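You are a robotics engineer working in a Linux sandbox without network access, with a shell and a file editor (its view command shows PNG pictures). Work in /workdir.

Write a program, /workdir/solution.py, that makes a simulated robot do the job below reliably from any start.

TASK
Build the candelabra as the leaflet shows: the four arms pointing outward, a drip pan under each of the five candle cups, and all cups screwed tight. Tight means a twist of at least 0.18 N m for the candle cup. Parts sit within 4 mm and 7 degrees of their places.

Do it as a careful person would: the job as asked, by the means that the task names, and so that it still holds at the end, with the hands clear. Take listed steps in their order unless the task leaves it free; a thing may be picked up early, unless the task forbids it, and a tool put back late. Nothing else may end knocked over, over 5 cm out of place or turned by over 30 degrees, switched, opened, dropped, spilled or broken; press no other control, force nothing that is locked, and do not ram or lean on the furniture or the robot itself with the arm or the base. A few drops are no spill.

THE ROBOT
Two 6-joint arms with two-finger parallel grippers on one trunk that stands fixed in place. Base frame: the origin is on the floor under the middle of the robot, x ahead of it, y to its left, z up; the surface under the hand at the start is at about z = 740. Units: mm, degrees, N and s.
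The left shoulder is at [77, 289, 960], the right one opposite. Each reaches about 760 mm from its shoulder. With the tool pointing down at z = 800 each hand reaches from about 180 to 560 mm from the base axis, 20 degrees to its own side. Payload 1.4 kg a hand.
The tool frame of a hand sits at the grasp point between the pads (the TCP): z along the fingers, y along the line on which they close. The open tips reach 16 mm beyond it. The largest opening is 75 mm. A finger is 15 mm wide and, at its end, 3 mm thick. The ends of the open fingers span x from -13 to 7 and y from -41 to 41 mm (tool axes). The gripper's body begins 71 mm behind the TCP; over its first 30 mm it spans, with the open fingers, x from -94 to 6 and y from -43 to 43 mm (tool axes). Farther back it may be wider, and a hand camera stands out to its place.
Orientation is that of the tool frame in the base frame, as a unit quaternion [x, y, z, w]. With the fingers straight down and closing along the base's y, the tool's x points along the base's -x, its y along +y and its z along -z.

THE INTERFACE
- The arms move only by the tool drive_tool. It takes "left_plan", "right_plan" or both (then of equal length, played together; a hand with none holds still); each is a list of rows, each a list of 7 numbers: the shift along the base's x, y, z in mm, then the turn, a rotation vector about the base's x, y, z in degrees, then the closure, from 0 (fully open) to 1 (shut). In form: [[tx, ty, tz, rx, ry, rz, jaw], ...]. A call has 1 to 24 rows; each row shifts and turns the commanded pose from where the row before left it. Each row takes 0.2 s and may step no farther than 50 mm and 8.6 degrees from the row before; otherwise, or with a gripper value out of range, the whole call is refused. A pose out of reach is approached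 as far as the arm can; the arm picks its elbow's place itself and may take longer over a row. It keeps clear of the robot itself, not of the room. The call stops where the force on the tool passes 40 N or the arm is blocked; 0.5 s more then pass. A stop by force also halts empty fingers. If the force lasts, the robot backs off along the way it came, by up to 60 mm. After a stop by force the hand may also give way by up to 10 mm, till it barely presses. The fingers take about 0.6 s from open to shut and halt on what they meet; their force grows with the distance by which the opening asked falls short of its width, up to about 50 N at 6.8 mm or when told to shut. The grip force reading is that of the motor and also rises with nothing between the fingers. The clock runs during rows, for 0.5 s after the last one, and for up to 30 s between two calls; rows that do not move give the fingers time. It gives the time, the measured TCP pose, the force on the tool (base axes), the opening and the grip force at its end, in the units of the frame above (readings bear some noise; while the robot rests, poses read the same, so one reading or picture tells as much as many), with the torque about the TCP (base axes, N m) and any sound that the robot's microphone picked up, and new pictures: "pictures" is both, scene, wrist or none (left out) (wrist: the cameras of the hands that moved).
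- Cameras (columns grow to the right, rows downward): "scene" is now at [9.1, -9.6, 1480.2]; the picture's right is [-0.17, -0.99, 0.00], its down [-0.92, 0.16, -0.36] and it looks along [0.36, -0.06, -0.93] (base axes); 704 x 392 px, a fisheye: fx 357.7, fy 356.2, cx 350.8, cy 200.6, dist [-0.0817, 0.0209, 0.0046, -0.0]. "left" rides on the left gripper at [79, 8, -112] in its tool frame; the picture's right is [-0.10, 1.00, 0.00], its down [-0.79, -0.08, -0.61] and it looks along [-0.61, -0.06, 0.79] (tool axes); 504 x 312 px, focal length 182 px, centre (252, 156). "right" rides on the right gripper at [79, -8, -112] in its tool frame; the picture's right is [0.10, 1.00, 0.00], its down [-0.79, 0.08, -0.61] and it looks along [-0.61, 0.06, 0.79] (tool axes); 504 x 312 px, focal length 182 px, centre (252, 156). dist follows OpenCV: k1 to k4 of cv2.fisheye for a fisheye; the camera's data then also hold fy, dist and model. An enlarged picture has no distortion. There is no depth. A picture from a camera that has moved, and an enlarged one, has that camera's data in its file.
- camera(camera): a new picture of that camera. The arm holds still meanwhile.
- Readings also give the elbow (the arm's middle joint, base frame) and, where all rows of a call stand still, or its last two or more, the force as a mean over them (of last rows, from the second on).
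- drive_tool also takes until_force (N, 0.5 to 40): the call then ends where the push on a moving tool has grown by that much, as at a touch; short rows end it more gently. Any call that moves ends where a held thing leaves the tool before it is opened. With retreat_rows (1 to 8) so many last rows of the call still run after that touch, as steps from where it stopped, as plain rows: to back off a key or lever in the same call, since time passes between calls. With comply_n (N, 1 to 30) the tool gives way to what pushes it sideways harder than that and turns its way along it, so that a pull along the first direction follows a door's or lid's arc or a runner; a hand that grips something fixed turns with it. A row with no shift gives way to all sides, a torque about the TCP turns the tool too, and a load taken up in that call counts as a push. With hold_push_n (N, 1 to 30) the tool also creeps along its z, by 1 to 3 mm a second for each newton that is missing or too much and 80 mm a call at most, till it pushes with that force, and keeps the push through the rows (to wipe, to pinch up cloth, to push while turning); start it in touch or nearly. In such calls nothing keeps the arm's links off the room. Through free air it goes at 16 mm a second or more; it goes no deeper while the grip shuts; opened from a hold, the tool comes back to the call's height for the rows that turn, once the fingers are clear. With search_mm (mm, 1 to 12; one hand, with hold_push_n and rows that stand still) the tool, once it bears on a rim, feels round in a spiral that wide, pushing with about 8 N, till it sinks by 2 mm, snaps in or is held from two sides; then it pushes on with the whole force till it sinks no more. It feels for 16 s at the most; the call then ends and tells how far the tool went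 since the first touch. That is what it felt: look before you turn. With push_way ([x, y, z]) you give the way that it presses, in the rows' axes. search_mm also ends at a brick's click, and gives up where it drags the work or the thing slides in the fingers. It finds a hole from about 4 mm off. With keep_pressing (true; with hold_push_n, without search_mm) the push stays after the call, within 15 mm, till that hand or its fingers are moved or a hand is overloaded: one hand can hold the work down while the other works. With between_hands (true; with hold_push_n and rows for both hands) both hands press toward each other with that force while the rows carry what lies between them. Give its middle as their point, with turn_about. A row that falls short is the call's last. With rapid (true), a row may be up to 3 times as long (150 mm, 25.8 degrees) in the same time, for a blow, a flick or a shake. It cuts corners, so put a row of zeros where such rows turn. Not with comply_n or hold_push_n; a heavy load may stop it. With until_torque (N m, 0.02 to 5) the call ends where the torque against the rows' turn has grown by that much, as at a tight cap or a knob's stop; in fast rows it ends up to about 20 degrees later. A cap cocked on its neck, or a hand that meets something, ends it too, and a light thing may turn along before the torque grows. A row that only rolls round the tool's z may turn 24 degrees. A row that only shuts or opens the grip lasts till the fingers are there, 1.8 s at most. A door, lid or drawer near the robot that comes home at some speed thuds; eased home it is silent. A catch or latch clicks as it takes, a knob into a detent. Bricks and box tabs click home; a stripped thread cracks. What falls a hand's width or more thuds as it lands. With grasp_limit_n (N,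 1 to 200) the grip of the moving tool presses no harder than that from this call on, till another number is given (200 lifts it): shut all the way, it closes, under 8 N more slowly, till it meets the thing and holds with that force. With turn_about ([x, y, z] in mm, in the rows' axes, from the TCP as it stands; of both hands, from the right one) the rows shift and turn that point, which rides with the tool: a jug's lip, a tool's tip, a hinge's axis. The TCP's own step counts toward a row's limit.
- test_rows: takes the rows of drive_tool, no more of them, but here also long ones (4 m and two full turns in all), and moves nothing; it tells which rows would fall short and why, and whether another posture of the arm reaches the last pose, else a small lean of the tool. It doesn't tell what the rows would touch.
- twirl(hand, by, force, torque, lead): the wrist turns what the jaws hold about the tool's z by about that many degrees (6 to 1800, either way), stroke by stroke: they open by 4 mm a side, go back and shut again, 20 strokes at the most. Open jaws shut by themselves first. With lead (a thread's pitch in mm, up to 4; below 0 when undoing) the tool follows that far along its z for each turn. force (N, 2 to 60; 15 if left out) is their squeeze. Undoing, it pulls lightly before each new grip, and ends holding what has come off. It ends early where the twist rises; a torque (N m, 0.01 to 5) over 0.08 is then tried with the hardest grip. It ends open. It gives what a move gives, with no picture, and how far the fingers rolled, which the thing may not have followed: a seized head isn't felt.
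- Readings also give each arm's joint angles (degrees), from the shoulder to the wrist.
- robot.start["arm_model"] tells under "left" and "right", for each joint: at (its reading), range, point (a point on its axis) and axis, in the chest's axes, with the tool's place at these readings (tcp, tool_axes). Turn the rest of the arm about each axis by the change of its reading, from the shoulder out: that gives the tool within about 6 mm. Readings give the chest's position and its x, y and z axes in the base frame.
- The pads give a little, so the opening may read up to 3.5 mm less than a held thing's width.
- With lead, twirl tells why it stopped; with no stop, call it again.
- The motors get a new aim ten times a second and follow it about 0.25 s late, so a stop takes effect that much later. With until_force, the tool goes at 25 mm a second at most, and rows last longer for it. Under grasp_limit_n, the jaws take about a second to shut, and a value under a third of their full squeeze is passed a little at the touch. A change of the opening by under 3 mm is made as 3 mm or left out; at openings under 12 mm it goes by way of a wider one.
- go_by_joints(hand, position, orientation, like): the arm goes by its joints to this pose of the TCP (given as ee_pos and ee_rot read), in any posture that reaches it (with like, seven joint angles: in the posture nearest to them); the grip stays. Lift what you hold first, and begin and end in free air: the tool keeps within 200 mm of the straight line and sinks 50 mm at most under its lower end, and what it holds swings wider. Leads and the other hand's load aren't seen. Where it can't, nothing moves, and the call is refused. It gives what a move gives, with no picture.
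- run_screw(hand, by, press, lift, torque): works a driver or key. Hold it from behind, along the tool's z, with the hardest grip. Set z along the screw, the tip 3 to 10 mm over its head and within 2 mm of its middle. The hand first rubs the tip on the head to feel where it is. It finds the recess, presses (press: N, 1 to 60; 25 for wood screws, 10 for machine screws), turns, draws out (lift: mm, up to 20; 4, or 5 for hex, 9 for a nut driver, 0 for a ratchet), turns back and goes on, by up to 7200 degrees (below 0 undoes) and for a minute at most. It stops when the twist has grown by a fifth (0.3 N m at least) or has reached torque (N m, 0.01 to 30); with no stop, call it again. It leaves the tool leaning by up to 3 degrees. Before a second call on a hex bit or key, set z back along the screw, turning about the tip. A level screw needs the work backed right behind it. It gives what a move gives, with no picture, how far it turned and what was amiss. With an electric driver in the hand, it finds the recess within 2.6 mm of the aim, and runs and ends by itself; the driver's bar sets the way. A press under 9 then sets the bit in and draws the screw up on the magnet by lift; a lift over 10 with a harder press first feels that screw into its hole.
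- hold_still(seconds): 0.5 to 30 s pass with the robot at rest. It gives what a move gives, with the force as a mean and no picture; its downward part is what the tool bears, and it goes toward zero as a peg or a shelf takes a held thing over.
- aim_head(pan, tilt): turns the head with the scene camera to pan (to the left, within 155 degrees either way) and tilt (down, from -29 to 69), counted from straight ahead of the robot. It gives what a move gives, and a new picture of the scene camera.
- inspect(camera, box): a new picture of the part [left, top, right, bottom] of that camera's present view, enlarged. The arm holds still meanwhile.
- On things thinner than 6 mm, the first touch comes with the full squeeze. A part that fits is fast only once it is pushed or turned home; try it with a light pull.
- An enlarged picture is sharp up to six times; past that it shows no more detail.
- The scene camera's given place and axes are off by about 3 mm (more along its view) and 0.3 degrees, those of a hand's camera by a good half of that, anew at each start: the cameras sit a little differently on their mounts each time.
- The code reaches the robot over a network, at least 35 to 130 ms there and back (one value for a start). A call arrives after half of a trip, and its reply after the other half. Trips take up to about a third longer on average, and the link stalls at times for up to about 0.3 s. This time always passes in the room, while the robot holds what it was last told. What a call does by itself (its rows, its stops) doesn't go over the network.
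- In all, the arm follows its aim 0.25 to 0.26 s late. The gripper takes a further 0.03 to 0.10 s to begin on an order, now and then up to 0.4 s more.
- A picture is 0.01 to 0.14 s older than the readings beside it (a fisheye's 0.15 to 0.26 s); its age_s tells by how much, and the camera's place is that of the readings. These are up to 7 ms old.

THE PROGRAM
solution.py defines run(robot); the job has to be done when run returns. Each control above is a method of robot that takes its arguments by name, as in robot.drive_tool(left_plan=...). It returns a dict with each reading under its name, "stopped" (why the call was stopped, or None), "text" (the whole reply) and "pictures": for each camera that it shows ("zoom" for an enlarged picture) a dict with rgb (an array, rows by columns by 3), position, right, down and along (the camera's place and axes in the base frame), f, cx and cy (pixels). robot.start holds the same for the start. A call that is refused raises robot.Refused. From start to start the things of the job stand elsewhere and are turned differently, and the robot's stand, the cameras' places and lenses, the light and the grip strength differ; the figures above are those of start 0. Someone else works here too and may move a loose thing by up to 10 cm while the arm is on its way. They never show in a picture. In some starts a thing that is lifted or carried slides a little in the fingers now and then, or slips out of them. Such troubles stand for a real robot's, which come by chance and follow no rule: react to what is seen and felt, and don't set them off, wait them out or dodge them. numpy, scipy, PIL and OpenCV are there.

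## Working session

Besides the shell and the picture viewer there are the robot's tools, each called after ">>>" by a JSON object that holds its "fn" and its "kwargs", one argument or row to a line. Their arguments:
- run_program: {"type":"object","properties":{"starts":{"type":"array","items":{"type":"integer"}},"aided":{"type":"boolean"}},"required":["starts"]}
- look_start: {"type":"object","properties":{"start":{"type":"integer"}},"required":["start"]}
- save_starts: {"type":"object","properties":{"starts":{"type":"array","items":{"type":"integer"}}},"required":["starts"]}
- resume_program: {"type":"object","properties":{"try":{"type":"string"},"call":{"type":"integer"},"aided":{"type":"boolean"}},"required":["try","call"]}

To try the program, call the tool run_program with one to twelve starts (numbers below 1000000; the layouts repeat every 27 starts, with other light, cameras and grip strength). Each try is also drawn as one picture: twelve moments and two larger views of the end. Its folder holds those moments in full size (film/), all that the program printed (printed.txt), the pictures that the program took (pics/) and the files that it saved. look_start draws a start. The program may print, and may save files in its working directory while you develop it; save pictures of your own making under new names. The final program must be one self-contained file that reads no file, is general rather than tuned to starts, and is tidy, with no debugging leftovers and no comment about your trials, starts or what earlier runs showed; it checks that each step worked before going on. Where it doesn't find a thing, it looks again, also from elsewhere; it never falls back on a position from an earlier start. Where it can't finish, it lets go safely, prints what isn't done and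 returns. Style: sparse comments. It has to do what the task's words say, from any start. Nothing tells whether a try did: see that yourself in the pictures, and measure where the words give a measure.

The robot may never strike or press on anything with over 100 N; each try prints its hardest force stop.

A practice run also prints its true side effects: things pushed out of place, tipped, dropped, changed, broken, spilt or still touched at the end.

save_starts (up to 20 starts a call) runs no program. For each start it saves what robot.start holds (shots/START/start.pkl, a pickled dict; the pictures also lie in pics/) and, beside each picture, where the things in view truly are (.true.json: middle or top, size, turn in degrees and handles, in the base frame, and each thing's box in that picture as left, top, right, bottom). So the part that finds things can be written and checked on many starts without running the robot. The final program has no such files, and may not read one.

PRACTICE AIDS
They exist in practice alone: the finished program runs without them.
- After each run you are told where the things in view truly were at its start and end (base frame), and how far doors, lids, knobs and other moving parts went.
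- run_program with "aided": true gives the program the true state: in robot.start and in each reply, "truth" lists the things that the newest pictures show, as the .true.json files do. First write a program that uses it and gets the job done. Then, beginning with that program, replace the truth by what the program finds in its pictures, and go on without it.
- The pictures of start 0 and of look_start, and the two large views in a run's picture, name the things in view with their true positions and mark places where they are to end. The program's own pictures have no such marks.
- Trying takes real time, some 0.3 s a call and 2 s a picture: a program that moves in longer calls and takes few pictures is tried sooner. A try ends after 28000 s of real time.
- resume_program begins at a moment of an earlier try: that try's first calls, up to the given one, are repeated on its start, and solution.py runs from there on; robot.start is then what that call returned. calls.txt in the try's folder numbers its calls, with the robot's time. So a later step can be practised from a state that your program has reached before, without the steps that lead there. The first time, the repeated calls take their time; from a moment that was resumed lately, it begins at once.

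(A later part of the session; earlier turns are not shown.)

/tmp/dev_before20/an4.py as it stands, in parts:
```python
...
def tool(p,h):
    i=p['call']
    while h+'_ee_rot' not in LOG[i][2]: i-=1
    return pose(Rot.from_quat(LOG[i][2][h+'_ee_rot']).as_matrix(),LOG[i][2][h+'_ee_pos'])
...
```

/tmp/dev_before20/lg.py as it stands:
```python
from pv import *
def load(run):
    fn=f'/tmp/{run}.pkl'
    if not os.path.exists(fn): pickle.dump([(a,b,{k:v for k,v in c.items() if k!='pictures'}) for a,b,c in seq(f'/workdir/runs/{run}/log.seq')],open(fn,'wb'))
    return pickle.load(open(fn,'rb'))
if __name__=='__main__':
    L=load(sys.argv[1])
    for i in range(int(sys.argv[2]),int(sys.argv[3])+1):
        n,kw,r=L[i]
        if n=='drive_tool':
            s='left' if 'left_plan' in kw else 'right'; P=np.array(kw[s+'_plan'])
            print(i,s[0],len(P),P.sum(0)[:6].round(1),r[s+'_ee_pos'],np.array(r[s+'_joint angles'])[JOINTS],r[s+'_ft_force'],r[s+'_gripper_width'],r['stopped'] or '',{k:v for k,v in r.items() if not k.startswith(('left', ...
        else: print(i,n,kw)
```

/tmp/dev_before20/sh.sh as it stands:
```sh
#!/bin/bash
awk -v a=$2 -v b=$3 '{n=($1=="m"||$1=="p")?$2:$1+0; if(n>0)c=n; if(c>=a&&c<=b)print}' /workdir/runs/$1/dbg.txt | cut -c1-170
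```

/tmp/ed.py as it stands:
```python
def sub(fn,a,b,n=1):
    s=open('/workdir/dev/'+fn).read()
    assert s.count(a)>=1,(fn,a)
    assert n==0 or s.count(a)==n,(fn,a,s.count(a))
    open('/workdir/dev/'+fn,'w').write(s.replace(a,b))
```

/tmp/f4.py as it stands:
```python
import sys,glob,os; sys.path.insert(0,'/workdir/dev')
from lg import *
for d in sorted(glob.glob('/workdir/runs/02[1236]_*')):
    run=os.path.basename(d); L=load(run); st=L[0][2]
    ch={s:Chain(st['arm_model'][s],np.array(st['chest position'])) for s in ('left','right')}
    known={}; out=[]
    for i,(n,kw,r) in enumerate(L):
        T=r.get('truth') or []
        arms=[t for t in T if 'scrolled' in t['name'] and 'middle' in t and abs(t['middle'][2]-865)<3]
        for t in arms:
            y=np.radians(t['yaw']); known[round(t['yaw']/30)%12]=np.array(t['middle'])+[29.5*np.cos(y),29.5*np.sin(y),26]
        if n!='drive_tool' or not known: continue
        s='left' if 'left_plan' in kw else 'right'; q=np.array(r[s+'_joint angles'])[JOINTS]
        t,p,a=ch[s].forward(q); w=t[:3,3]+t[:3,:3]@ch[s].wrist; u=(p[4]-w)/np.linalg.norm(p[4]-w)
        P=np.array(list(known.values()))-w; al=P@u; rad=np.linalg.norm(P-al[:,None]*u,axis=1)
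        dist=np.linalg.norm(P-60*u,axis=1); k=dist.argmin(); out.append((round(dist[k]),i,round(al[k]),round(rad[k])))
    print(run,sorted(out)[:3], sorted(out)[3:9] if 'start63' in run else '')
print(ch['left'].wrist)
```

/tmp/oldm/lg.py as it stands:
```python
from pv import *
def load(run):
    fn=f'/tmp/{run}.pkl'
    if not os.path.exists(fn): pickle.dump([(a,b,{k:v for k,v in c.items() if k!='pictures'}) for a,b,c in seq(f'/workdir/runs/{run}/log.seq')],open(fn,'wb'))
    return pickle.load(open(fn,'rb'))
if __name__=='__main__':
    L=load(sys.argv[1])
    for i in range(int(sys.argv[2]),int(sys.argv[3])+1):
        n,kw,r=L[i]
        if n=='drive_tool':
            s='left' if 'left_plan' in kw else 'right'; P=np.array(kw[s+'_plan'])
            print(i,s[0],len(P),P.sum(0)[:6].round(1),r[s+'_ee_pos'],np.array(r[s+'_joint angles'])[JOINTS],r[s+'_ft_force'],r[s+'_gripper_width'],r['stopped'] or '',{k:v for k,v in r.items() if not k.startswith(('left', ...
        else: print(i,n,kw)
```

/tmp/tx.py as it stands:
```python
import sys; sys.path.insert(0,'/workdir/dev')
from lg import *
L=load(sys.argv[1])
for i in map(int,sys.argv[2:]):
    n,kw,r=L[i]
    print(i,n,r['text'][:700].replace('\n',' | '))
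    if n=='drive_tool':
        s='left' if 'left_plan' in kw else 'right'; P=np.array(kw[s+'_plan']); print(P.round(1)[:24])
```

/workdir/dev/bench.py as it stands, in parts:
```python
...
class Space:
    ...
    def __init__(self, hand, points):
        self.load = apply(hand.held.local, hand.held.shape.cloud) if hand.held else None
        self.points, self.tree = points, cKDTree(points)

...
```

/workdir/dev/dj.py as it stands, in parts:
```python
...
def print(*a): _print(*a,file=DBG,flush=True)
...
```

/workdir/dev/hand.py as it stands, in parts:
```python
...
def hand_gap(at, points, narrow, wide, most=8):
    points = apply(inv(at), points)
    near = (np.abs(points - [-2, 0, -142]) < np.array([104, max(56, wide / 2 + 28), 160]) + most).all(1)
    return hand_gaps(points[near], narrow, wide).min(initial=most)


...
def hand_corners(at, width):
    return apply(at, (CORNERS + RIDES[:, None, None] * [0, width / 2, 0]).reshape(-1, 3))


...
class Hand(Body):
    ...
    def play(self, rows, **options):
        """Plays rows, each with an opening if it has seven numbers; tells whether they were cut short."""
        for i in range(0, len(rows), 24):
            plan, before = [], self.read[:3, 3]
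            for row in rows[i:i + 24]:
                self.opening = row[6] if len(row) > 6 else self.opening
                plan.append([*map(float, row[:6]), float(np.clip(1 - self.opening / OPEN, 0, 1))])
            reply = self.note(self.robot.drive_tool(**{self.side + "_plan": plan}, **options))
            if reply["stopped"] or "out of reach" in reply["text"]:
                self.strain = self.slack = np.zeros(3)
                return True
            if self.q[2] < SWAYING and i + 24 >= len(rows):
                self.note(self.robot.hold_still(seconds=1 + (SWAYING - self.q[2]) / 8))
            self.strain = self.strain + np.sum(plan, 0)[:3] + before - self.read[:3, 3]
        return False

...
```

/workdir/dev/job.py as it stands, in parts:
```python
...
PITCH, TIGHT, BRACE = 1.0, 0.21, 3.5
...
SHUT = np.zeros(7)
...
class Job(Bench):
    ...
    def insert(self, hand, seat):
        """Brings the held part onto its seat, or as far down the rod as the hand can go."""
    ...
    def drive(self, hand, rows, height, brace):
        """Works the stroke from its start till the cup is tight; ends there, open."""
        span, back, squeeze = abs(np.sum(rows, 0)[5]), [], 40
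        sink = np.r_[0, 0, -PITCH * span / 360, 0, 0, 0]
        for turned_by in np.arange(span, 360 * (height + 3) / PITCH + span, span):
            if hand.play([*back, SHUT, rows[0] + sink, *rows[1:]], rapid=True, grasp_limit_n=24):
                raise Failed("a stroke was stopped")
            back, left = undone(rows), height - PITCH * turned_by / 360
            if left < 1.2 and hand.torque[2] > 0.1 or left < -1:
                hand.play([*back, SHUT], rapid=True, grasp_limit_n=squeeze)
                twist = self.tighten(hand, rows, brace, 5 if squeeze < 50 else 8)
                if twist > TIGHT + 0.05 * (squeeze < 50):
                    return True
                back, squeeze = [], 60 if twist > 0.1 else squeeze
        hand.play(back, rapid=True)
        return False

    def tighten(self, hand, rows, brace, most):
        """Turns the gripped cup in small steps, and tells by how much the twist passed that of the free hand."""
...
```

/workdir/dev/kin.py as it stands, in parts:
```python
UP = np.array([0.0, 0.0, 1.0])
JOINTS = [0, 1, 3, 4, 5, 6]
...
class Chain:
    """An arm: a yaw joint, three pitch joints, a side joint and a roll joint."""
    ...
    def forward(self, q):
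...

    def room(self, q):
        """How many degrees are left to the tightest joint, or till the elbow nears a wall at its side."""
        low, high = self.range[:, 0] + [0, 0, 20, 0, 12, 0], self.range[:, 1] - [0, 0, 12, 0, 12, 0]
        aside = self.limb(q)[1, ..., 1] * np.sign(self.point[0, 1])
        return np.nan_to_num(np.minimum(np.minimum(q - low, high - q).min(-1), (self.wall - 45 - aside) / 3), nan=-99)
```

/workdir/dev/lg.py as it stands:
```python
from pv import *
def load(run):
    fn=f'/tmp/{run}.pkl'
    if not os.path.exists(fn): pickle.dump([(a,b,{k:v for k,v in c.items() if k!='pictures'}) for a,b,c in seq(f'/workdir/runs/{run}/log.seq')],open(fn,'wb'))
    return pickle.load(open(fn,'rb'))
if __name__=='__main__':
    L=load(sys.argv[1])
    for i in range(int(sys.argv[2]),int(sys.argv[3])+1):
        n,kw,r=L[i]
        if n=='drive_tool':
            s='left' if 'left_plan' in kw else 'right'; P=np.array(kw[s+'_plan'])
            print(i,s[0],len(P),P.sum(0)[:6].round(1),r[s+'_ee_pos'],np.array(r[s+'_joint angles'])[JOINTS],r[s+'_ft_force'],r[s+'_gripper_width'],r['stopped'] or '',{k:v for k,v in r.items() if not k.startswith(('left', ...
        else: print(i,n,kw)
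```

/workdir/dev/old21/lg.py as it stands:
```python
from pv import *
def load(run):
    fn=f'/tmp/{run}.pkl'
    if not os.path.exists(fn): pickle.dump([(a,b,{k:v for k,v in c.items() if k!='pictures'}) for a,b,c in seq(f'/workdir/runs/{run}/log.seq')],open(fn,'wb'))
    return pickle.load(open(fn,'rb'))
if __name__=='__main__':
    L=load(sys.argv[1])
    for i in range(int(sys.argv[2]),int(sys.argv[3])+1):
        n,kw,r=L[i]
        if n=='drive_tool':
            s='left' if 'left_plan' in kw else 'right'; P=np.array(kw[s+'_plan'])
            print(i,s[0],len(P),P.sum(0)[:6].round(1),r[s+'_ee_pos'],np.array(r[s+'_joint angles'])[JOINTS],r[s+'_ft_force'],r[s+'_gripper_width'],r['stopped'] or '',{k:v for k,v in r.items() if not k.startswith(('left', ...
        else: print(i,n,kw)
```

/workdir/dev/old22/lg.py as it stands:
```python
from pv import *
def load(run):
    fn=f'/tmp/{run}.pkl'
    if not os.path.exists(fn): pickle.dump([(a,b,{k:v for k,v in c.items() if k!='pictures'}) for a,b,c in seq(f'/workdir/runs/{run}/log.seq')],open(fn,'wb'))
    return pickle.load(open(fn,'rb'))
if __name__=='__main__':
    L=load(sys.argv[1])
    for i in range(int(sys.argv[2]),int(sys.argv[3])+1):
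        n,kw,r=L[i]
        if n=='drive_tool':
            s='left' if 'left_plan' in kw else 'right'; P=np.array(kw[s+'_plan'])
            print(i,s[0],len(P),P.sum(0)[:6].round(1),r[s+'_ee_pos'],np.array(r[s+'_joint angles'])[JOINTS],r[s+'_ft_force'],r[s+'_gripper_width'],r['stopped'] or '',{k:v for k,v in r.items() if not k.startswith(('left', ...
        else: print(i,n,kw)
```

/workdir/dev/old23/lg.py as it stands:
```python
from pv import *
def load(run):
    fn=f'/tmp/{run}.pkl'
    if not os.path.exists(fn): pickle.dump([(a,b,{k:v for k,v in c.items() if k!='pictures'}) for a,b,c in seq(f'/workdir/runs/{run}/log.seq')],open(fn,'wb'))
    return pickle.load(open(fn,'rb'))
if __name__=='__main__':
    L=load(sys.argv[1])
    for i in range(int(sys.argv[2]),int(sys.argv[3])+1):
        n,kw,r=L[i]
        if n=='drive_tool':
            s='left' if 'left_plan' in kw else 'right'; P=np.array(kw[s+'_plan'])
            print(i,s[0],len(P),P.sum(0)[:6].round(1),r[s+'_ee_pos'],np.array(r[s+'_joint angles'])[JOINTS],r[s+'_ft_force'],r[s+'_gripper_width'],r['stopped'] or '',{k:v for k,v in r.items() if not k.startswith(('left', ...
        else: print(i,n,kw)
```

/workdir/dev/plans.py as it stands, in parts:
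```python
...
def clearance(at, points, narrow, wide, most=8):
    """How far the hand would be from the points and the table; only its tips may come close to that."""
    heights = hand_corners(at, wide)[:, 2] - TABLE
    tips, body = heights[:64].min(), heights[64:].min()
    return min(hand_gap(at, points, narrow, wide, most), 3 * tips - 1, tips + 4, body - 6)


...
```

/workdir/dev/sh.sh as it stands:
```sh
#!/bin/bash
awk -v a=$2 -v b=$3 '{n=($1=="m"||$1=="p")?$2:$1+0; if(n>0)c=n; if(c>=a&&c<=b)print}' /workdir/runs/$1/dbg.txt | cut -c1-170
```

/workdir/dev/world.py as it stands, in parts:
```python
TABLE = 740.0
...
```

```bash
cd /workdir/dev; python3 - <<'E'
import sys; sys.path.insert(0,'/workdir/dev')
from lg import *
L=load('026_start63')
for i in (319,321,334): print(i,[t for t in L[i][2].get('truth',[]) if 'scrolled' in t['name'] or 'foot' in t['name']])
E
grep -n "stock\|INSERT arm" /workdir/runs/026_start63/dbg.txt | cut -c1-100; ./sh.sh 026_start63 365 470 | grep -v "^     [mp]" | head -40
```

```text
319 [{'name': 'candelabra foot', 'centre': [372.0, 9.0, 830.0], 'size': [115.0, 115.0, 180.0], 'yaw': -2.0, 'tilt': 0, 'foot_top_z': [740.0, 920.0]}, {'name': 'scrolled arm', 'centre': [339.0, 43.0, 864.0], 'size': [75.0, 17.0, 52.0], 'yaw': 134.0, 'tilt': 1, 'foot_top_z': [838.0, 891.0]}, {'name': 'scrolled arm', 'centre': [407.0, 42.0, 864.0], 'size': [75.0, 17.0, 52.0], 'yaw': 44.0, 'tilt': 1, 'foot_top_z': [838.0, 891.0]}, {'name': 'scrolled arm', 'centre': [323.0, 234.0, 747.0], 'size': [75.0, 17.0, 52.0], 'yaw': 169.0, 'tilt': 88, 'foot_top_z': [736.0, 758.0]}, {'name': 'scrolled arm', 'centre': [406.0, -26.0, 864.0], 'size': [75.0, 17.0, 52.0], 'yaw': -46.0, 'tilt': 1, 'foot_top_z': [838.0, 891.0]}]
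321 [{'name': 'candelabra foot', 'centre': [372.0, 9.0, 830.0], 'size': [115.0, 115.0, 180.0], 'yaw': -2.0, 'tilt': 0, 'foot_top_z': [740.0, 920.0]}, {'name': 'scrolled arm', 'centre': [338.0, 45.0, 861.0], 'size': [75.0, 17.0, 52.0], 'yaw': 134.0, 'tilt': 7, 'foot_top_z': [830.0, 891.0]}, {'name': 'scrolled arm', 'centre': [407.0, 43.0, 865.0], 'size': [75.0, 17.0, 52.0], 'yaw': 43.0, 'tilt': 4, 'foot_top_z': [837.0, 892.0]}, {'name': 'scrolled arm', 'centre': [323.0, 234.0, 747.0], 'size': [75.0, 17.0, 52.0], 'yaw': 169.0, 'tilt': 88, 'foot_top_z': [736.0, 758.0]}, {'name': 'scrolled arm', 'centre': [405.0, -25.0, 868.0], 'size': [75.0, 17.0, 52.0], 'yaw': -46.0, 'tilt': 3, 'foot_top_z': [840.0, 896.0]}]
334 [{'name': 'candelabra foot', 'centre': [372.0, 9.0, 830.0], 'size': [115.0, 115.0, 180.0], 'yaw': -2.0, 'tilt': 0, 'foot_top_z': [740.0, 920.0]}, {'name': 'scrolled arm', 'centre': [341.0, 45.0, 864.0], 'size': [75.0, 17.0, 52.0], 'yaw': 131.0, 'tilt': 2, 'foot_top_z': [837.0, 891.0]}, {'name': 'scrolled arm', 'centre': [409.0, 40.0, 864.0], 'size': [75.0, 17.0, 52.0], 'yaw': 41.0, 'tilt': 1, 'foot_top_z': [837.0, 891.0]}, {'name': 'scrolled arm', 'centre': [323.0, 234.0, 747.0], 'size': [75.0, 17.0, 52.0], 'yaw': 169.0, 'tilt': 88, 'foot_top_z': [736.0, 758.0]}, {'name': 'scrolled arm', 'centre': [404.0, -28.0, 865.0], 'size': [75.0, 17.0, 52.0], 'yaw': -49.0, 'tilt': 1, 'foot_top_z': [838.0, 891.0]}]
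27:13 t7 stock [('bead', 576, 190, 749, 1.0), ('rack', 397, 316, 749, 1.0), ('cup', 436, -79, 757, 1
85:46 t42 stock [('bead', 577, 185, 749, 1.0), ('rack', 398, 311, 749, 1.0), ('cup', 384, -132, 756,
302:207 t237 INSERT arm [361.  19. 839.]
363:245 t275 INSERT arm [383.  -0. 839.]
422:285 t315 INSERT arm [383.  19. 839.]
518:334 t373 stock [('rack', 401, 310, 749, 1.0), ('cup', 384, -133, 756, 1.0), ('cup', 324, -129, 7
557:354 t410 stock [('rack', 401, 310, 749, 1.0), ('cup', 384, -133, 756, 1.0), ('cup', 324, -129, 7
601:388 t482 INSERT arm [355.   1. 841.]
378 t466 TAKE arm [ 328. -424.  766.] 1.00 right lean 30 head -30 cost 3.2 open 23
     travel right [ 314. -416.  825.]
386 t480   width 6.5 7.2 [ 0.7  1.4 -0.1]
388 t482 INSERT arm [355.   1. 841.]
     travel right [317. -22. 917.]
398 t491   measure [ 0.75 31.86  0.35] [ 0.07 -0.88 31.86] sd [0.29 0.37 0.3 ] F [ 0.3  0.2 -0.3] w 6.5
407 t497   measure [ 0.17 17.36  0.24] [ 0.19 -0.06 17.36] sd [0.26 0.39 0.29] F [-0.6 -0.3 -0.2] w 6.5
413 t502   inserted [ 0.06 -0.07  0.58] [-3.4 -1.9  6.1]
417 t505   measure [0.26 0.57 1.09] [0.25 0.09 0.57] sd [0.31 0.44 0.29] F [ 0.3  0.4 -1.9] w 23.5
417 t505 TAKE neck [582. 368. 758.] 1.00 left lean 20 head 0 cost 4.4 open 38
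     travel left [566. 368. 828.]
424 t519   width 19.7 22.2 [-1.3  0.  -0.3]
426 t521 INSERT neck [369.   9. 872.]
     travel left [367.  12. 977.]
436 t531   measure [ 1.05 57.23  0.4 ] [-0.97  0.01 57.23] sd [0.23 0.42 0.38] F [ 2.  -1.1 -0.2] w 19.7
446 t538   measure [ 0.67 42.5   0.19] [ 0.59  0.37 42.5 ] sd [0.24 0.48 0.38] F [-0.2  0.1  0.1] w 19.7
451 t543   inserted [0.06 0.54 0.27] [ 2.  -0.1  4.5]
455 t546   measure [0.53 0.83 0.12] [0.37 0.39 0.83] sd [0.21 0.32 0.32] F [-1.   0.1 -1.4] w 37.9
455 t546 TAKE pan [ 356. -240.  746.] 1.00 right lean 15 head 9 cost 0.0 open 64
     travel right [ 343. -242.  823.]
462 t558   width 46.1 48 [ 0.5 -0.5 -0.3]
464 t560 INSERT pan [369.   8. 907.]
     travel right [367.   6. 972.]
```

```bash
cd /workdir/dev; sed -i "s/'middle'/'centre'/g" /tmp/f4.py; python3 /tmp/f4.py; grep -n "clearance\|hand_gap(" *.py | grep -E "^(hand|plans|bench|job|finder)\.py"
```

```text
021_start12 [(127, 719, -36, 83), (127, 720, -36, 83), (134, 717, -36, 93)] 
021_start13 [(117, 506, 106, 108), (117, 507, 106, 107), (123, 797, 25, 118)] 
021_start2 [(87, 585, 14, 74), (87, 586, 14, 74), (88, 564, 13, 75)] 
021_start4 [(103, 886, 100, 95), (103, 887, 100, 95), (118, 884, 96, 113)] 
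021_start6 [(123, 492, -13, 99), (123, 493, -14, 98), (134, 622, 137, 109)] 
021_start8 [(135, 879, 104, 128), (135, 880, 103, 128), (135, 881, 103, 128)] 
022_start14 [(117, 548, 33, 114), (118, 549, 33, 115), (127, 585, 46, 126)] 
022_start15 [(91, 603, 72, 91), (92, 604, 71, 91), (104, 601, 69, 104)] 
022_start16 [(119, 376, -58, 16), (120, 375, -59, 16), (127, 373, -63, 33)] 
022_start17 [(130, 1007, 50, 130), (130, 1008, 50, 130), (143, 1005, 45, 142)] 
022_start18 [(157, 292, 69, 157), (158, 289, 69, 158), (158, 290, 69, 158)] 
022_start19 [(107, 294, 33, 103), (108, 295, 32, 104), (109, 296, 31, 105)] 
022_start28 [(96, 614, 78, 95), (97, 613, 78, 95), (107, 611, 76, 106)] 
022_start32 [(102, 1025, 102, 93), (102, 1026, 102, 93), (104, 1024, 103, 95)] 
022_start34 [(141, 260, 33, 139), (141, 261, 34, 139), (142, 262, 33, 140)] 
022_start36 [(38, 311, 61, 38), (39, 312, 61, 39), (43, 309, 64, 42)] 
022_start37 [(83, 654, 75, 82), (83, 655, 75, 81), (83, 656, 73, 82)] 
022_start38 [(145, 264, 10, 136), (145, 265, 11, 136), (145, 266, 10, 136)] 
023_start27 [(101, 880, 27, 95), (102, 881, 26, 96), (113, 878, 26, 107)] 
023_start29 [(103, 724, 62, 103), (103, 725, 62, 103), (116, 722, 56, 116)] 
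023_start30 [(144, 308, -67, 69), (144, 706, 58, 144), (144, 707, 58, 144)] 
023_start31 [(110, 707, 106, 100), (111, 708, 106, 101), (126, 705, 105, 118)] 
023_start33 [(110, 724, 31, 106), (111, 723, 31, 107), (123, 721, 28, 119)] 
023_start35 [(122, 834, 97, 117), (123, 833, 96, 117), (131, 696, 36, 129)] 
023_start39 [(141, 893, 85, 139), (142, 894, 84, 140), (148, 976, 2, 136)] 
023_start40 [(115, 687, 34, 112), (116, 402, 110, 105), (116, 686, 33, 113)] 
023_start41 [(121, 578, 28, 117), (121, 579, 28, 117), (132, 576, 26, 128)] 
023_start42 [(83, 590, 57, 83), (84, 591, 56, 84), (97, 588, 54, 97)] 
023_start45 [(109, 470, 38, 106), (109, 471, 38, 106), (124, 468, 35, 121)] 
023_start64 [] 
026_start43 [(119, 514, 32, 116), (119, 515, 120, 102), (129, 361, -67, 20)] 
026_start44 [(120, 981, 67, 120), (120, 982, 67, 120), (121, 980, 66, 121)] 
026_start46 [(122, 301, 34, 119), (122, 302, 33, 119), (127, 299, 33, 124)] 
026_start54 [(98, 369, 111, 83), (98, 371, 111, 84), (99, 370, 112, 85)] 
026_start55 [(134, 401, -8, 116), (135, 402, -8, 117), (144, 399, -11, 126)] 
026_start56 [(116, 1007, 36, 114), (117, 1009, 36, 114), (117, 1011, 35, 115)] 
026_start58 [(106, 878, 97, 100), (106, 879, 97, 99), (118, 876, 95, 112)] 
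026_start59 [(56, 355, 86, 50), (56, 356, 86, 50), (73, 353, 87, 68)] 
026_start61 [(122, 1059, -12, 98), (123, 1058, -13, 99), (125, 1071, 49, 125)] 
026_start63 [(18, 339, 60, 18), (21, 320, 58, 21), (22, 322, 57, 22)] [(22, 342, 57, 21), (40, 337, 69, 39), (44, 318, 67, 43), (47, 317, 70, 46), (76, 336, 68, 76), (102, 499, 91, 98)]
026_start65 [(144, 276, 13, 136), (144, 277, 11, 135), (144, 278, 12, 136)] 
026_start91 [(90, 689, 76, 89), (91, 688, 77, 89), (103, 686, 73, 102)] 
[ -44.05   -0.07 -166.25]
bench.py:35:        least = clearance(at, self.points, narrow, wide, most)
bench.py:207:            if hand.chain.room(hand.joints_for(post)) > 5 and hand_gap(post, self.fixtures, 0, OPEN) > 5:
bench.py:209:                clear += [post] * all(hand_gap(at, points, 0, OPEN) > 5 for at in [self.other(hand).pose, *busy])
bench.py:352:            if hand_gap(tool, self.obstacles(thing), plan.opening, plan.opening) < -0.5:
hand.py:43:def hand_gap(at, points, narrow, wide, most=8):
job.py:427:            fine[fine] = [clearance(t, points, 29, 42) > 3 for t in tools[fine]]
plans.py:73:                if tool is not None and hand_gap(tool, cloud, width, width) > -1.2:
plans.py:79:def clearance(at, points, narrow, wide, most=8):
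plans.py:83:    return min(hand_gap(at, points, narrow, wide, most), 3 * tips - 1, tips + 4, body - 6)
plans.py:111:                    gap = min(gap, clearance(at, points, width + slack * (not loaded), width + slack))
```

```bash
cd /workdir/dev; ./sh.sh 026_start46 965 1000 | grep -v "^     m" | cut -c1-200; python3 /tmp/tx.py 026_start46 973; ./sh.sh 026_start91 970 992 | grep -v "^     m"| cut -c1-200;  python3 /tmp/tx.py 026_start91 978
```

```text
     p 965 r 1 [421.7 -46.7 914.5] st [ 3.2  5.5 -0.1] F [-4.8 -3.1 -1. ] T 0.28 w 26.2 el 59
     p 966 r 1 [421.  -46.8 914.6] st [ 3.6  5.6 -0.2] F [0.2 0.2 1.4] T 0.27 w 26.2 el 60
     p 967 r 1 [420.6 -46.1 914.6] st [ 3.7  4.9 -0. ] F [1.4 0.3 3.3] T 0.19 w 26.2 el 60
     p 968 r 2 [424.7 -43.3 914.6] st [-0.4  2.1 -0.1] F [-1.4 -1.6 -0.6] T 0.03 w 41.3 el 60
     p 969 r 1 [425.  -42.3 915.2] st [-1.2  1.1 -0.7] F [1.9 0.8 1.4] T 0.01 w 41.3 el 60
     p 970 r 1 [424.4 -42.8 914.6] st [-1.   1.6  0. ] F [-2.   0.  -0.3] T 0.03 w 41.3 el 60
     p 971 r 8 [424.1 -44.8 913.7] st [-1.5  1.7  0.7] F [0.7 0.  1. ] T -0.02 w 41.3 el 61
971 t1172   twist 0.25
     p 972 r 9 [416.4 -43.9 912.8] st [1.9 4.4 0.5] F [-4.2 -2.6 -0.8] T 0.1 w 26.2 el 62
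   STOP 973 drive_tool stopped in row 19 (right hand): the held thing left the tool; the commanded pose is now the measured one
     p 973 r 19 [434.2 -58.2 913.5] st [0. 0. 0.] F [-1.5 -0.9  0.2] T -0.01 w 0.0 el 62
973 t1183 TROUBLE a stroke was stopped ['advance', 'screw', 'drive', 'drive']
     post right [-139. -370.  410.]
     p 975 r 28 [ 236.  -348.9 1150.1] st [ 4.  -3.1 -0.1] F [-0.2  1.3  1.2] T -0.03 w 74.9 el 94
     post left [-139.  334.  410.]
     p 976 l 19 [ 239.6  351.6 1148.7] st [-1.1 -0.9 -0.1] F [ 0.5 -1.1  1.2] T 0.02 w 74.9 el 96
985 t1195 stock [('rack', 447, 211, 749, 1.0), ('cup', 624, -208, 756, 1.0), ('cup', 543, -281, 756, 1.0), ('foot', 377, 20, 829, 1.0)]
985 t1195 CONFIRM cup
     post left [-45. 256. 245.]
     p 986 l 12 [334.2 274.4 985.7] st [-1.8 -1.6 -0.8] F [-0.1 -0.7  1.3] T 0.0 w 74.9 el 124
     post right [ -45. -256.  245.]
     p 987 r 12 [ 335.6 -238.6  984.6] st [ 1.8 -2.9  0.4] F [ 0.  -0.5  1.6] T -0.03 w 74.9 el 126
992 t1205   measure [0.66 0.6  0.35] [-0.39 -0.53  0.6 ] sd [0.33 0.43 0.28] F [-0.1 -0.7  1.3] w 74.9
992 t1205 SCREW right lean 11 span 170
     travel right [415. -53. 953.]
     p 993 r 22 [413.8 -52.5 952.6] st [ 2.6 -3.1  0.2] F [-2.2 -3.3 -0.8] T 0.02 w 41.9 el 58
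     post left [ 89. 244. 245.]
     p 994 l 14 [466.6 261.5 984. ] st [-1.1 -1.5  0.3] F [-2.  -0.5 -0.6] T 0.01 w 74.9 el 81
998 t1215   measure [0.12 0.39 0.21] [ 0.02 -0.13  0.39] sd [0.25 0.29 0.29] F [-2.2 -3.3 -0.8] w 41.9
     p 999 r 13 [413.7 -45.6 914.1] st [ 2.9 -3.2 -0.2] F [ 1.2  1.2 -1. ] T 0.02 w 41.9 el 65
     p 1000 r 3 [414.4 -44.7 913.9] st [ 3.2 -3.5 -1.5] F [-1.  -1.1 -0.7] T -0.03 w 41.9 el 65
973 drive_tool clock: 1182.6 | left_ee_pos: [473.7, 261.5, 980.6] | left_ee_rot: [0.592, 0.71, -0.213, 0.316] | left_ft_force: [-1.2, 0.2, -0.8] | left_torque: [0.0, 0.01, 0.02] | left_gripper_width: 74.9 | left_grip_force: 0.0 | left_joint angles: [-6.4, 23.1, 0.0, 80.8, 66.6, 46.0, -82.1] | left_elbow: [183.0, 313.9, 1203.2] | right_ee_pos: [438.6, -57.8, 915.4] | right_ee_rot: [0.346, 0.926, -0.063, 0.138] | right_ft_force: [-1.5, -0.9, 0.2] | right_torque: [-0.03, -0.01, -0.01] | right_gripper_width: 0.0 | right_grip_force: 40.2 | right_joint angles: [33.7, 41.2, 0.0, 61.9, 73.4, 107.1, 74.2] | right_elbow: [220.8, -192.0, 1158.9] | right joints allow a turn about the tool's z of: [40.0, -200.0] | chest position: [0.2, -0.1, 960.1] | chest
[[  0.    0.    0.    0.    0.    0.    0.5]
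 [ -1.2   0.1   0.4  -0.1   0.3  21.2   0.5]
 [ -1.1  -0.8  -0.1  -0.1   0.3  21.2   0.5]
 [  0.1  -1.2   0.6  -0.1   0.3  21.2   0.5]
 [  0.5  -1.1   0.4  -0.1   0.3  21.2   0.5]
 [  0.5  -1.5  -0.4  -0.1   0.3  21.3   0.5]
 [  1.1  -0.2   0.6  -0.1   0.3  21.3   0.5]
 [  1.8  -0.4  -0.4  -0.1   0.3  21.3   0.5]
 [  0.9  -0.1  -0.1  -0.2   0.3  21.3   0.5]
 [  0.    0.    0.    0.    0.    0.    0.5]
 [  0.    0.    0.    0.    0.    0.    1. ]
 [ -0.9   0.1  -0.4   0.2  -0.3 -21.3   1. ]
 [ -1.8   0.4   0.4   0.1  -0.3 -21.3   1. ]
 [ -1.1   0.2  -0.6   0.1  -0.3 -21.3   1. ]
 [ -0.5   1.5   0.4   0.1  -0.3 -21.3   1. ]
 [ -0.5   1.1  -0.4   0.1  -0.3 -21.2   1. ]
 [ -0.1   1.2  -0.6   0.1  -0.3 -21.2   1. ]
 [  1.1   0.8   0.1   0.1  -0.3 -21.2   1. ]
 [  1.2  -0.1  -0.4   0.1  -0.3 -21.2   1. ]]
     p 970 r 1 [437.1 -64.6 911.7] st [4.2 3.1 0.5] F [-4.1 -3.2  0.6] T 0.24 w 26.1 el 61
     p 971 r 1 [436.3 -64.2 912.4] st [ 4.7  2.5 -0.2] F [3.2 0.  1.2] T 0.31 w 26.1 el 61
     p 972 r 1 [436.2 -64.2 912.4] st [ 4.6  2.3 -0.2] F [2.2 0.2 1.7] T 0.23 w 26.3 el 61
     p 973 r 1 [436.2 -63.5 911.7] st [4.2 1.6 0.5] F [-5.3 -1.8  0. ] T 0.12 w 25.9 el 62
     p 974 r 2 [439.7 -61.1 911.8] st [ 0.7 -0.8  0.3] F [-0.3 -0.8  0. ] T 0.05 w 41.0 el 62
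     p 975 r 1 [439.6 -60.5 912.7] st [ 0.3 -1.4 -0.6] F [-2.3 -1.8 -0.4] T 0.04 w 41.0 el 61
     p 976 r 1 [439.1 -60.8 912.2] st [ 0.5 -1.1  0. ] F [1.4 1.9 0.5] T 0.03 w 41.0 el 62
     p 977 r 8 [440.4 -62.6 912.4] st [-1.  -1.2 -0.2] F [2.3 1.4 0.9] T 0.06 w 41.0 el 62
977 t1188   twist 0.20
   STOP 978 drive_tool stopped in row 9 (right hand): the held thing left the tool; the commanded pose is now the measured one
     p 978 r 9 [451.3 -76.4 913.5] st [0. 0. 0.] F [ 0.3 -0.9 -0.8] T 0.0 w 0.0 el 63
978 t1192 TROUBLE a stroke was stopped ['advance', 'screw', 'drive', 'drive']
     post right [-141. -343.  410.]
     p 980 r 28 [ 238.1 -350.6 1152. ] st [ 1.9 -1.4 -2. ] F [0.4 0.9 0.6] T -0.02 w 75.1 el 93
     post left [-141.  361.  410.]
     p 981 l 12 [ 240.6  350.1 1149.5] st [-0.5  1.1 -3. ] F [-0.2  1.6 -1.2] T -0.01 w 75.1 el 96
990 t1204 stock [('rack', 453, 208, 749, 1.0), ('cup', 627, 50, 756, 1.0), ('foot', 380, -10, 830, 1.0)]
990 t1204 CONFIRM cup
     post left [-45. 256. 245.]
     p 991 l 12 [334.  249.5 986. ] st [ 0.9 -1.1 -4. ] F [1.5 0.4 1.2] T 0.0 w 75.1 el 126
     post right [ -45. -256.  245.]
     p 992 r 13 [ 333.9 -264.3  983.2] st [ 3.3 -2.  -0.1] F [-0.4  0.5  1.3] T -0.04 w 75.1 el 126
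978 drive_tool clock: 1192.4 | left_ee_pos: [334.3, 246.9, 984.1] | left_ee_rot: [0.412, 0.824, -0.176, 0.346] | left_ft_force: [1.5, -0.1, 0.3] | left_torque: [-0.01, 0.01, 0.05] | left_gripper_width: 75.1 | left_grip_force: 0.0 | left_joint angles: [-4.6, -18.7, 0.0, 125.4, 44.8, 52.6, -47.9] | left_elbow: [-4.2, 295.0, 1210.1] | right_ee_pos: [448.7, -73.0, 915.2] | right_ee_rot: [0.308, 0.941, -0.05, 0.13] | right_ft_force: [0.3, -0.9, -0.8] | right_torque: [0.0, 0.0, 0.0] | right_gripper_width: 0.0 | right_grip_force: 41.7 | right_joint angles: [30.8, 40.5, 0.0, 63.3, 70.5, 105.0, 66.3] | right_elbow: [223.9, -202.0, 1161.0] | right joints allow a turn about the tool's z of: [50.0, -190.0] | chest position: [-0.1, -0.0, 960.0] | chest axe
[[  0.    0.    0.    0.    0.    0.    1. ]
 [ -0.5  -1.3  -0.5   0.1   0.3 -21.2   1. ]
 [ -1.4  -0.8   0.3   0.1   0.3 -21.2   1. ]
 [ -1.3  -0.3   0.4   0.1   0.3 -21.2   1. ]
 [ -1.5  -0.   -0.2   0.1   0.3 -21.2   1. ]
 [ -1.7   0.4  -0.3   0.1   0.3 -21.2   1. ]
 [ -0.1   1.1   0.7   0.1   0.3 -21.3   1. ]
 [ -0.5   0.6  -0.5   0.1   0.3 -21.3   1. ]
 [  0.5   0.2   0.    0.1   0.3 -21.3   1. ]]
```

```bash
cd /workdir/dev; ./sh.sh 026_start59 118 175 | grep -v "m .* scene" | cut -c1-200
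```

```text
     p 118 r 1 [ 346.3 -318.5  761.2] st [-1.6 -1.4 -0.3] F [-1.8 -0.4  8.1] T -0.02 w 46.2 el 135
     p 119 r 2 [ 346.4 -318.4  761.7] st [-1.8 -1.5 -0.8] F [ 0.   0.  -0.2] T -0.01 w 64.2 el 135
     p 120 r 4 [ 346.2 -318.8  809. ] st [-1.6 -1.   1.9] F [ 0.2  0.4 -1. ] T 0.0 w 64.2 el 132
     m 121 right pan q0.79 n131 [ 0.01 -0.86  0.85] [-0.38  0.26  0.05] 
121 t158 TAKE foot [425. 186. 830.] 1.00 left lean 40 head -11 cost 1.8 open 22
     travel left [396. 191. 916.]
     post right [ -45. -256.  245.]
     p 122 r 21 [ 315.8 -241.7  985.9] st [-2.4 -0.5  1.2] F [ 0.7 -0.6  0. ] T -0.01 w 75.0 el 129
     p 123 l 14 [396.1 190.7 918.6] st [ 0.3  0.  -1. ] F [0.1 0.5 1. ] T -0.02 w 21.6 el 130
     m 124 left foot q0.87 n69 [-0.46  0.19 -0.05] [-0.29  0.01 -0.22] 
     p 125 l 5 [413.5 188.9 871.8] st [-0.3 -0.5 -0.4] F [-1.2 -1.   0. ] T 0.03 w 21.6 el 133
     m 126 left foot q0.89 n78 [1.32 0.99 0.57] [-0.13 -0.15 -0.31] 
     p 127 l 4 [420.  186.8 855.1] st [-0.4 -0.2 -1.1] F [-0.6 -0.4  0.9] T 0.02 w 21.6 el 133
     p 128 l 2 [419.9 186.8 854.7] st [-0.3 -0.2 -0.7] F [0.6 0.2 1.6] T -0.02 w 5.4 el 133
128 t171   width 5.4 5.6 [0.6 0.2 1.6]
     p 130 l 30 [365.   36.8 859.9] st [-10.1 -21.3  -5. ] F [0.4 7.8 9.8] T 0.01 w 5.1 el 120
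     p 131 l 2 [369.3  45.7 857.9] st [-4.6 -9.1 -0. ] F [-0.6  3.3  3.9] T 0.02 w 5.1 el 122
     p 132 l 2 [365.2  40.  856.6] st [-0.5 -3.3  1.1] F [ 0.   0.4 -0.4] T 0.0 w 30.3 el 122
     p 133 l 4 [365.4  40.5 904.8] st [-0.7 -3.8  2.9] F [ 0.2  1.3 -1.3] T -0.01 w 30.3 el 116
     m 134 left foot q0.88 n73 [-1.62  4.78  1.  ] [-0.49  0.06 -0.03] 
134 t182 TROUBLE the foot did not get to the site ['bring_foot']
     post left [-120.  337.  410.]
     p 136 l 28 [ 241.8  349.  1151.7] st [-2.1  0.1  1.6] F [-0.2 -0.4 -0.7] T 0.05 w 75.0 el 94
     post right [-120. -367.  410.]
     p 137 r 17 [ 240.2 -352.2 1150.7] st [-2.7 -0.3  0.5] F [ 0.1  0.7 -1.3] T 0.02 w 75.0 el 94
146 t195 stock [('bead', 483, 406, 749, 1.0), ('rack', 299, 408, 749, 1.0), ('cup', 221, 55, 757, 1.0), ('cup', 309, -117, 757, 1.0), ('cup', 432, -299, 756, 1.0), ('hub'
146 t195 TAKE foot [374.  53. 830.] 1.00 left lean 40 head -40 cost 2.0 open 22
     travel left [352.  71. 916.]
     post right [ -45. -256.  245.]
     p 147 r 16 [ 313.6 -241.3  984.3] st [-1.4 -0.1  1.1] F [1.4 0.1 1.4] T 0.0 w 75.0 el 129
     p 148 l 20 [350.8  71.5 918. ] st [-1.4 -0.3  0.2] F [-0.6  1.3  0.2] T 0.02 w 21.9 el 127
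     m 149 left foot q0.87 n69 [-0.85 -0.81  0.83] [-0.58  0.3  -0.38] 
     p 150 l 5 [364.8  60.4 872.3] st [-1.5 -0.4  0.4] F [-0.3 -0.1  0.5] T 0.01 w 21.9 el 129
     m 151 left foot q0.88 n77 [ 0.04  0.07 -0.05] [-0.02  0.01 -0.86] 
     p 152 l 4 [369.7  55.3 854.1] st [-1.2  0.2  0.7] F [-1.2  1.6  0.1] T -0.04 w 21.9 el 129
     p 153 l 2 [370.2  55.9 854.4] st [-1.7 -0.4  0.5] F [ 0.4 -1.2 -0.1] T 0.03 w 5.4 el 129
153 t211   width 5.4 5.6 [ 0.4 -1.2 -0.1]
     p 154 l 9 [357.3  23.6 854.9] st [-3.4 -6.4  0.1] F [2.4 3.7 5.1] T -0.07 w 5.4 el 126
     p 155 l 1 [358.9  25.3 854.3] st [-3.3 -2.   0.1] F [2.9 1.1 3.4] T 0.0 w 5.4 el 127
     p 156 l 2 [357.9  24.4 854.1] st [-2.3 -1.1  0.3] F [0.9 0.  1. ] T 0.04 w 30.3 el 127
     p 157 l 4 [357.3  23.5 902.8] st [-1.7 -0.2  1.6] F [ 0.   0.3 -0.8] T 0.0 w 30.3 el 121
     m 158 left foot q0.87 n78 [0.24 0.5  0.36] [-0.15  0.05  0.3 ] 
158 t217 TAKE stem [434. 647. 762.] 1.00 left lean 45 head 39 cost 6.0 open 46
     travel left [408. 626. 825.]
     p 160 l 36 [407.1 625.5 826.9] st [-0.7 -0.1 -0. ] F [-0.1  0.5  0.2] T 0.02 w 46.2 el 115
     m 161 left stem q0.85 n57 [-1.22  6.15  3.24] [ 1.11  0.46 -0.67] 
     p 162 l 5 [422.1 637.7 780.5] st [-1.   0.6  0.4] F [-2.1 -1.4  0.6] T -0.02 w 46.2 el 112
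     m 163 left stem q0.82 n81 [ 1.15 -0.56  0.02] [0.43 0.64 0.69] 
     p 164 l 4 [427.3 643.7 763.2] st [-0.5  0.1  0.1] F [-1.4 -0.2  0. ] T -0.02 w 46.2 el 110
     p 165 l 2 [427.8 644.  763.7] st [-1.  -0.2 -0.4] F [-0.5  0.   1.8] T 0.03 w 28.5 el 110
165 t231   width 28.5 30.4 [-0.5  0.   1.8]
     p 166 l 7 [405.2 624.9 821. ] st [1.4 2.1 4.7] F [ 0.6  0.8 -1.8] T -0.01 w 28.5 el 115
     m 167 left stem q0.75 n67 [ 0.2   0.08 -0.46] [-0.16  1.1  -0.08] 
167 t233 INSERT stem [363.  24. 774.]
     travel left [358.  28. 973.]
     p 169 l 32 [358.4  34.  974.9] st [ 1.4 -3.2  4.7] F [ 0.8 -1.1 -1.4] T -0.04 w 28.5 el 116 off [  0.12   6.4  177.34]
     p 170 l 1 [358.   28.  973.6] st [ 1.5 -3.3  4.6] F [-0.2  1.4 -1.5] T -0.02 w 28.5 el 116 off [ -0.13   0.13 176.05]
     m 171 left stem q0.74 n66 [ 0.3  -0.32 -0.04] [0.17 0.18 0.31] 
     m 172 right foot q0.85 n97 [ 1.35  0.77 -1.14] [ 0.11  0.2  -0.42] 
     m 173 left foot q0.93 n49 [-0.36 -0.21 -0.06] [-0.47  0.22  0.28] 
     m 174 left foot q0.91 n38 [-0.64  0.45  0.37] [-0.15 -0.03  0.54] 
     p 175 l 3 [358.   27.4 951.1] st [ 1.9 -2.5  3.9] F [-0.3 -0.3  0. ] T 0.0 w 28.5 el 121 off [ -0.26  -0.79 153.71]
```

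```bash
cd /workdir/dev; rm -rf old26; mkdir old26; cp head.py kin.py shapes.py vision.py parts.py world.py hand.py finder.py plans.py bench.py job.py old26/; python3 - <<'E'
exec(open('/tmp/ed.py').read())
sub('kin.py','''    def room(self, q):''','''    def motor(self, tool):
        """Where the side joint's motor stands out from the wrist."""
        wrist = tool[:3, 3] + tool[:3, :3] @ self.wrist
        way = np.cross(tool[:3, 2], np.cross(UP, wrist - self.point[0]))
        return wrist + 60 * way / np.linalg.norm(way)

    def room(self, q):''')
sub('plans.py','''def clearance(at, points, narrow, wide, most=8):
    """How far the hand would be from the points and the table; only its tips may come close to that."""
    heights = hand_corners(at, wide)[:, 2] - TABLE
    tips, body = heights[:64].min(), heights[64:].min()
    return min(hand_gap(at, points, narrow, wide, most), 3 * tips - 1, tips + 4, body - 6)''','''def clearance(hand, at, points, narrow, wide, most=8):
    """How far hand and wrist would be from the points and the table; only the tips may come close to that."""
    heights = hand_corners(at, wide)[:, 2] - TABLE
    tips, body = heights[:64].min(), heights[64:].min()
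    wrist = np.linalg.norm(points - hand.chain.motor(at), axis=1).min(initial=np.inf) - 44
    return min(hand_gap(at, points, narrow, wide, most), wrist, 3 * tips - 1, tips + 4, body - 6)''')
sub('plans.py','clearance(at, points, width + slack','clearance(hand, at, points, width + slack')
sub('bench.py','self.points, self.tree = points, cKDTree(points)','self.hand, self.points, self.tree = hand, points, cKDTree(points)')
sub('bench.py','clearance(at, self.points','clearance(self.hand, at, self.points')
sub('job.py','clearance(t, points, 29, 42)','clearance(hand, t, points, 29, 42)')
sub('hand.py','''if reply["stopped"] or "out of reach" in reply["text"]:''','''if reply["stopped"] or "out of reach" in reply["text"] or "leant on" in reply["text"]:''')
sub('job.py','''        span, back, squeeze = abs(np.sum(rows, 0)[5]), [], 40
''','''        span, back = abs(np.sum(rows, 0)[5]), []
''')
sub('job.py','''                hand.play([*back, SHUT], rapid=True, grasp_limit_n=squeeze)
                twist = self.tighten(hand, rows, brace, 5 if squeeze < 50 else 8)
                if twist > TIGHT + 0.05 * (squeeze < 50):
                    return True
                back, squeeze = [], 60 if twist > 0.1 else squeeze
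''','''                for squeeze, steps, wanted in ((40, 5, TIGHT + 0.05), (60, 8, TIGHT)):
                    hand.play([*back, SHUT], rapid=True, grasp_limit_n=squeeze)
                    back, twist = [], self.tighten(hand, rows, brace, steps)
                    if twist > wanted:
                        return True
                    if twist < 0.1:
                        break
''')
E
diff old26/job.py job.py; cat > /tmp/f5.py <<'E'
import sys,glob,os; sys.path.insert(0,'/workdir/dev')
from lg import *
L=load('026_start63'); st=L[0][2]
for s,i in (('left',322),('right',360),('right',200)):
    ch=Chain(st['arm_model'][s],np.array(st['chest position'])); r=L[i][2]
    t,p,a=ch.forward(np.array(r[s+'_joint angles'])[JOINTS]); w=t[:3,3]+t[:3,:3]@ch.wrist
    print(ch.motor(t)-w,p[4]-w)
E
python3 /tmp/f5.py; cat mock.py | head -30; time python3 mock.py 3 9 2>&1 | tail -8
```

```text
427c427
<             fine[fine] = [clearance(t, points, 29, 42) > 3 for t in tools[fine]]
---
>             fine[fine] = [clearance(hand, t, points, 29, 42) > 3 for t in tools[fine]]
489c489
<         span, back, squeeze = abs(np.sum(rows, 0)[5]), [], 40
---
>         span, back = abs(np.sum(rows, 0)[5]), []
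496,500c496,502
<                 hand.play([*back, SHUT], rapid=True, grasp_limit_n=squeeze)
<                 twist = self.tighten(hand, rows, brace, 5 if squeeze < 50 else 8)
<                 if twist > TIGHT + 0.05 * (squeeze < 50):
<                     return True
<                 back, squeeze = [], 60 if twist > 0.1 else squeeze
---
>                 for squeeze, steps, wanted in ((40, 5, TIGHT + 0.05), (60, 8, TIGHT)):
>                     hand.play([*back, SHUT], rapid=True, grasp_limit_n=squeeze)
>                     back, twist = [], self.tighten(hand, rows, brace, steps)
>                     if twist > wanted:
>                         return True
>                     if twist < 0.1:
>                         break
[ 45.33 -37.24 -12.58] [ 29.9  -24.52  -8.28]
[17.64 39.63 41.45] [11.69 26.1  27.32]
[49.64 -3.12 33.55] [32.74 -2.11 22.09]
from pv import *
import builtins
use('hand','finder','plans','bench','job')
D=pickle.load(open('sight.pkl','rb'))
def furn(n):
    fn=f'/tmp/furn{n}.pkl'
    if not os.path.exists(fn):
        v=pano(n); pickle.dump((Finder(v).furniture(),v.robot.start),open(fn,'wb'))
    return pickle.load(open(fn,'rb'))
class Robot:
    class Refused(Exception): pass
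    def __init__(s,start):
        s.start=start; s.r={k:v for k,v in start.items() if k!='pictures'}; s.clock=0; s.n=0; s.cmd={}; s.low=99
    def drive_tool(s,rapid=False,**kw):
        side='left' if 'left_plan' in kw else 'right'; h=s.job.hands[side=='right']; c=s.cmd.get(side,h.read); J=s.job; s.n+=1; s.clock+=.5
        pts=np.vstack([J.obstacles(h.held),J.other(h).bulk(J.other(h).pose)]); g=99; rm=99; stopped=None; w=h.width
        for row in kw[side+'_plan']:
            k=3 if rapid else 1; assert np.linalg.norm(row[:3])<=50*k and np.linalg.norm(row[3:6])<=8.6*k,row
            t=c=s.cmd[side]=pose(rot(np.radians(row[3:6]))@c[:3,:3],c[:3,3]+row[:3]); s.clock+=.2
            w=75*(1-row[6]) or s.width
            if h.held and h.held.kind!='foot':
                p=t@h.held.local; floor=TABLE
                if J.seat and np.linalg.norm(J.seat.pose[:2,3]-p[:2,3])<3: floor=J.seat.pose[2,3]+CUP_REST*(J.seat.kind=='cup')
                low=apply(p,h.held.shape.cloud)[:,2].min() if floor==TABLE else p[2,3]
                if low<floor: t=raised(t,floor-low)
            if (row[6]<1 or h.held) and clearance(t,pts,w,w,20)<g: g=clearance(t,pts,w,w,20); gt=t,w
            q=h.chain.solve(t); s.low=min(s.low,q[2]); rm=min(rm,(h.chain.wall-35-h.sign*h.chain.limb(q)[1,1])); rm=min(rm,np.nan_to_num(np.minimum(q-h.chain.range[:,0],h.chain.range[:,1]-q),nan=-99).min())
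        if g<1 or rm<-1: print('    !! gap %.1f room %.0f'%(g,rm),side,gt[0][:3,3].round(),min([(clearance(gt[0],p,gt[1],gt[1]),k) for k,p in [('hand',J.other(h).bulk(J.other(h).pose)),('fix',J.fixtures)]+[(u.kind,u.cloud) for u in J.things if u is not h.held]])[1],'from',h.pose[:3,3].round(),'to',t[:3,3].round(),'other',J.other(h).pose[:3,3].round(),J.log[-1:],[f.name for f in traceback.extract_stack()[-6:-2]])
        if rm==-99: q=h.q
        Q=np.zeros(7); Q[JOINTS]=q
    heights = hand_corners(at, wide)[:, 2] - TABLE
              ~~~~~~~~~~~~^^^^^^^^^^
  File "hand.py", line 59, in hand_corners
    return apply(at, (CORNERS + RIDES[:, None, None] * [0, width / 2, 0]).reshape(-1, 3))
  File "vision.py", line 5, in apply
    return p @ t[:3, :3].T + t[:3, 3]
                             ~^^^^^^^
IndexError: index 3 is out of bounds for axis 1 with size 3
real	0m0.669s
user	0m0.628s
sys	0m0.071s
```

```bash
cd /workdir/dev; python3 - <<'E'
import sys,glob,os; sys.path.insert(0,'/workdir/dev')
from lg import *
import re,collections
c=collections.Counter()
for d in sorted(glob.glob('/workdir/runs/02[1236]_*')):
    for n,kw,r in load(os.path.basename(d)):
        for l in r.get('text','').split('\n'):
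            c[re.sub(r'-?\d+\.?\d*','#',l)[:140]]+=1
for k,v in c.most_common(): print(v,k)
E
```

```text
29097 clock: #
29097 left_ee_pos: [#, #, #]
29097 left_ee_rot: [#, #, #, #]
29097 left_ft_force: [#, #, #]
29097 left_torque: [#, #, #]
29097 left_gripper_width: #
29097 left_grip_force: #
29097 left_joint angles: [#, #, #, #, #, #, #]
29097 left_elbow: [#, #, #]
29097 right_ee_pos: [#, #, #]
29097 right_ee_rot: [#, #, #, #]
29097 right_ft_force: [#, #, #]
29097 right_torque: [#, #, #]
29097 right_gripper_width: #
29097 right_grip_force: #
29097 right_joint angles: [#, #, #, #, #, #, #]
29097 right_elbow: [#, #, #]
29097 chest position: [#, #, #]
29097 chest axes: [[#, #, #], [#, #, #], [#, #, #]]
29097 head pan, tilt: [#, #]
16576 # times; it has an f, cx and cy of its own
16200 right joints allow a turn about the tool's z of: [#, #]
12603 left joints allow a turn about the tool's z of: [#, #]
2733 left_mean force: [#, #, #]
2733 right_mean force: [#, #, #]
538 hardest press of base, trunk or arm so far: # N
538 stops so far: #
13 stopped in row # (right hand): the held thing left the tool; the commanded pose is now the measured one
12 left hand out of reach, approached as far as the arm can: row # (row #: joint # at its end (# is at the shoulder); short by # mm and # degre
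6 the left forearm leant on something, up to # N
4 stopped in row # (left hand): the force on the tool changed by as much as was asked; the commanded pose now lies on the row's line, as far a
3 stopped in row # (left hand): the held thing left the tool; the commanded pose is now the measured one
2 heard: thud
2 left hand out of reach, approached as far as the arm can: row # (row #: the arm would meet the other arm; short by # mm and # degrees)
2 stopped in row # (left hand): the arm was blocked (forearm on something outside); the commanded pose is now the measured one
1 left hand out of reach, approached as far as the arm can: row # (row #: the arm would meet the robot's body; short by # mm and # degrees)
1 heard: thud, thud
1 left hand out of reach, approached as far as the arm can: row # (row #: the arm can't take that pose from this posture; short by # mm and # 
```

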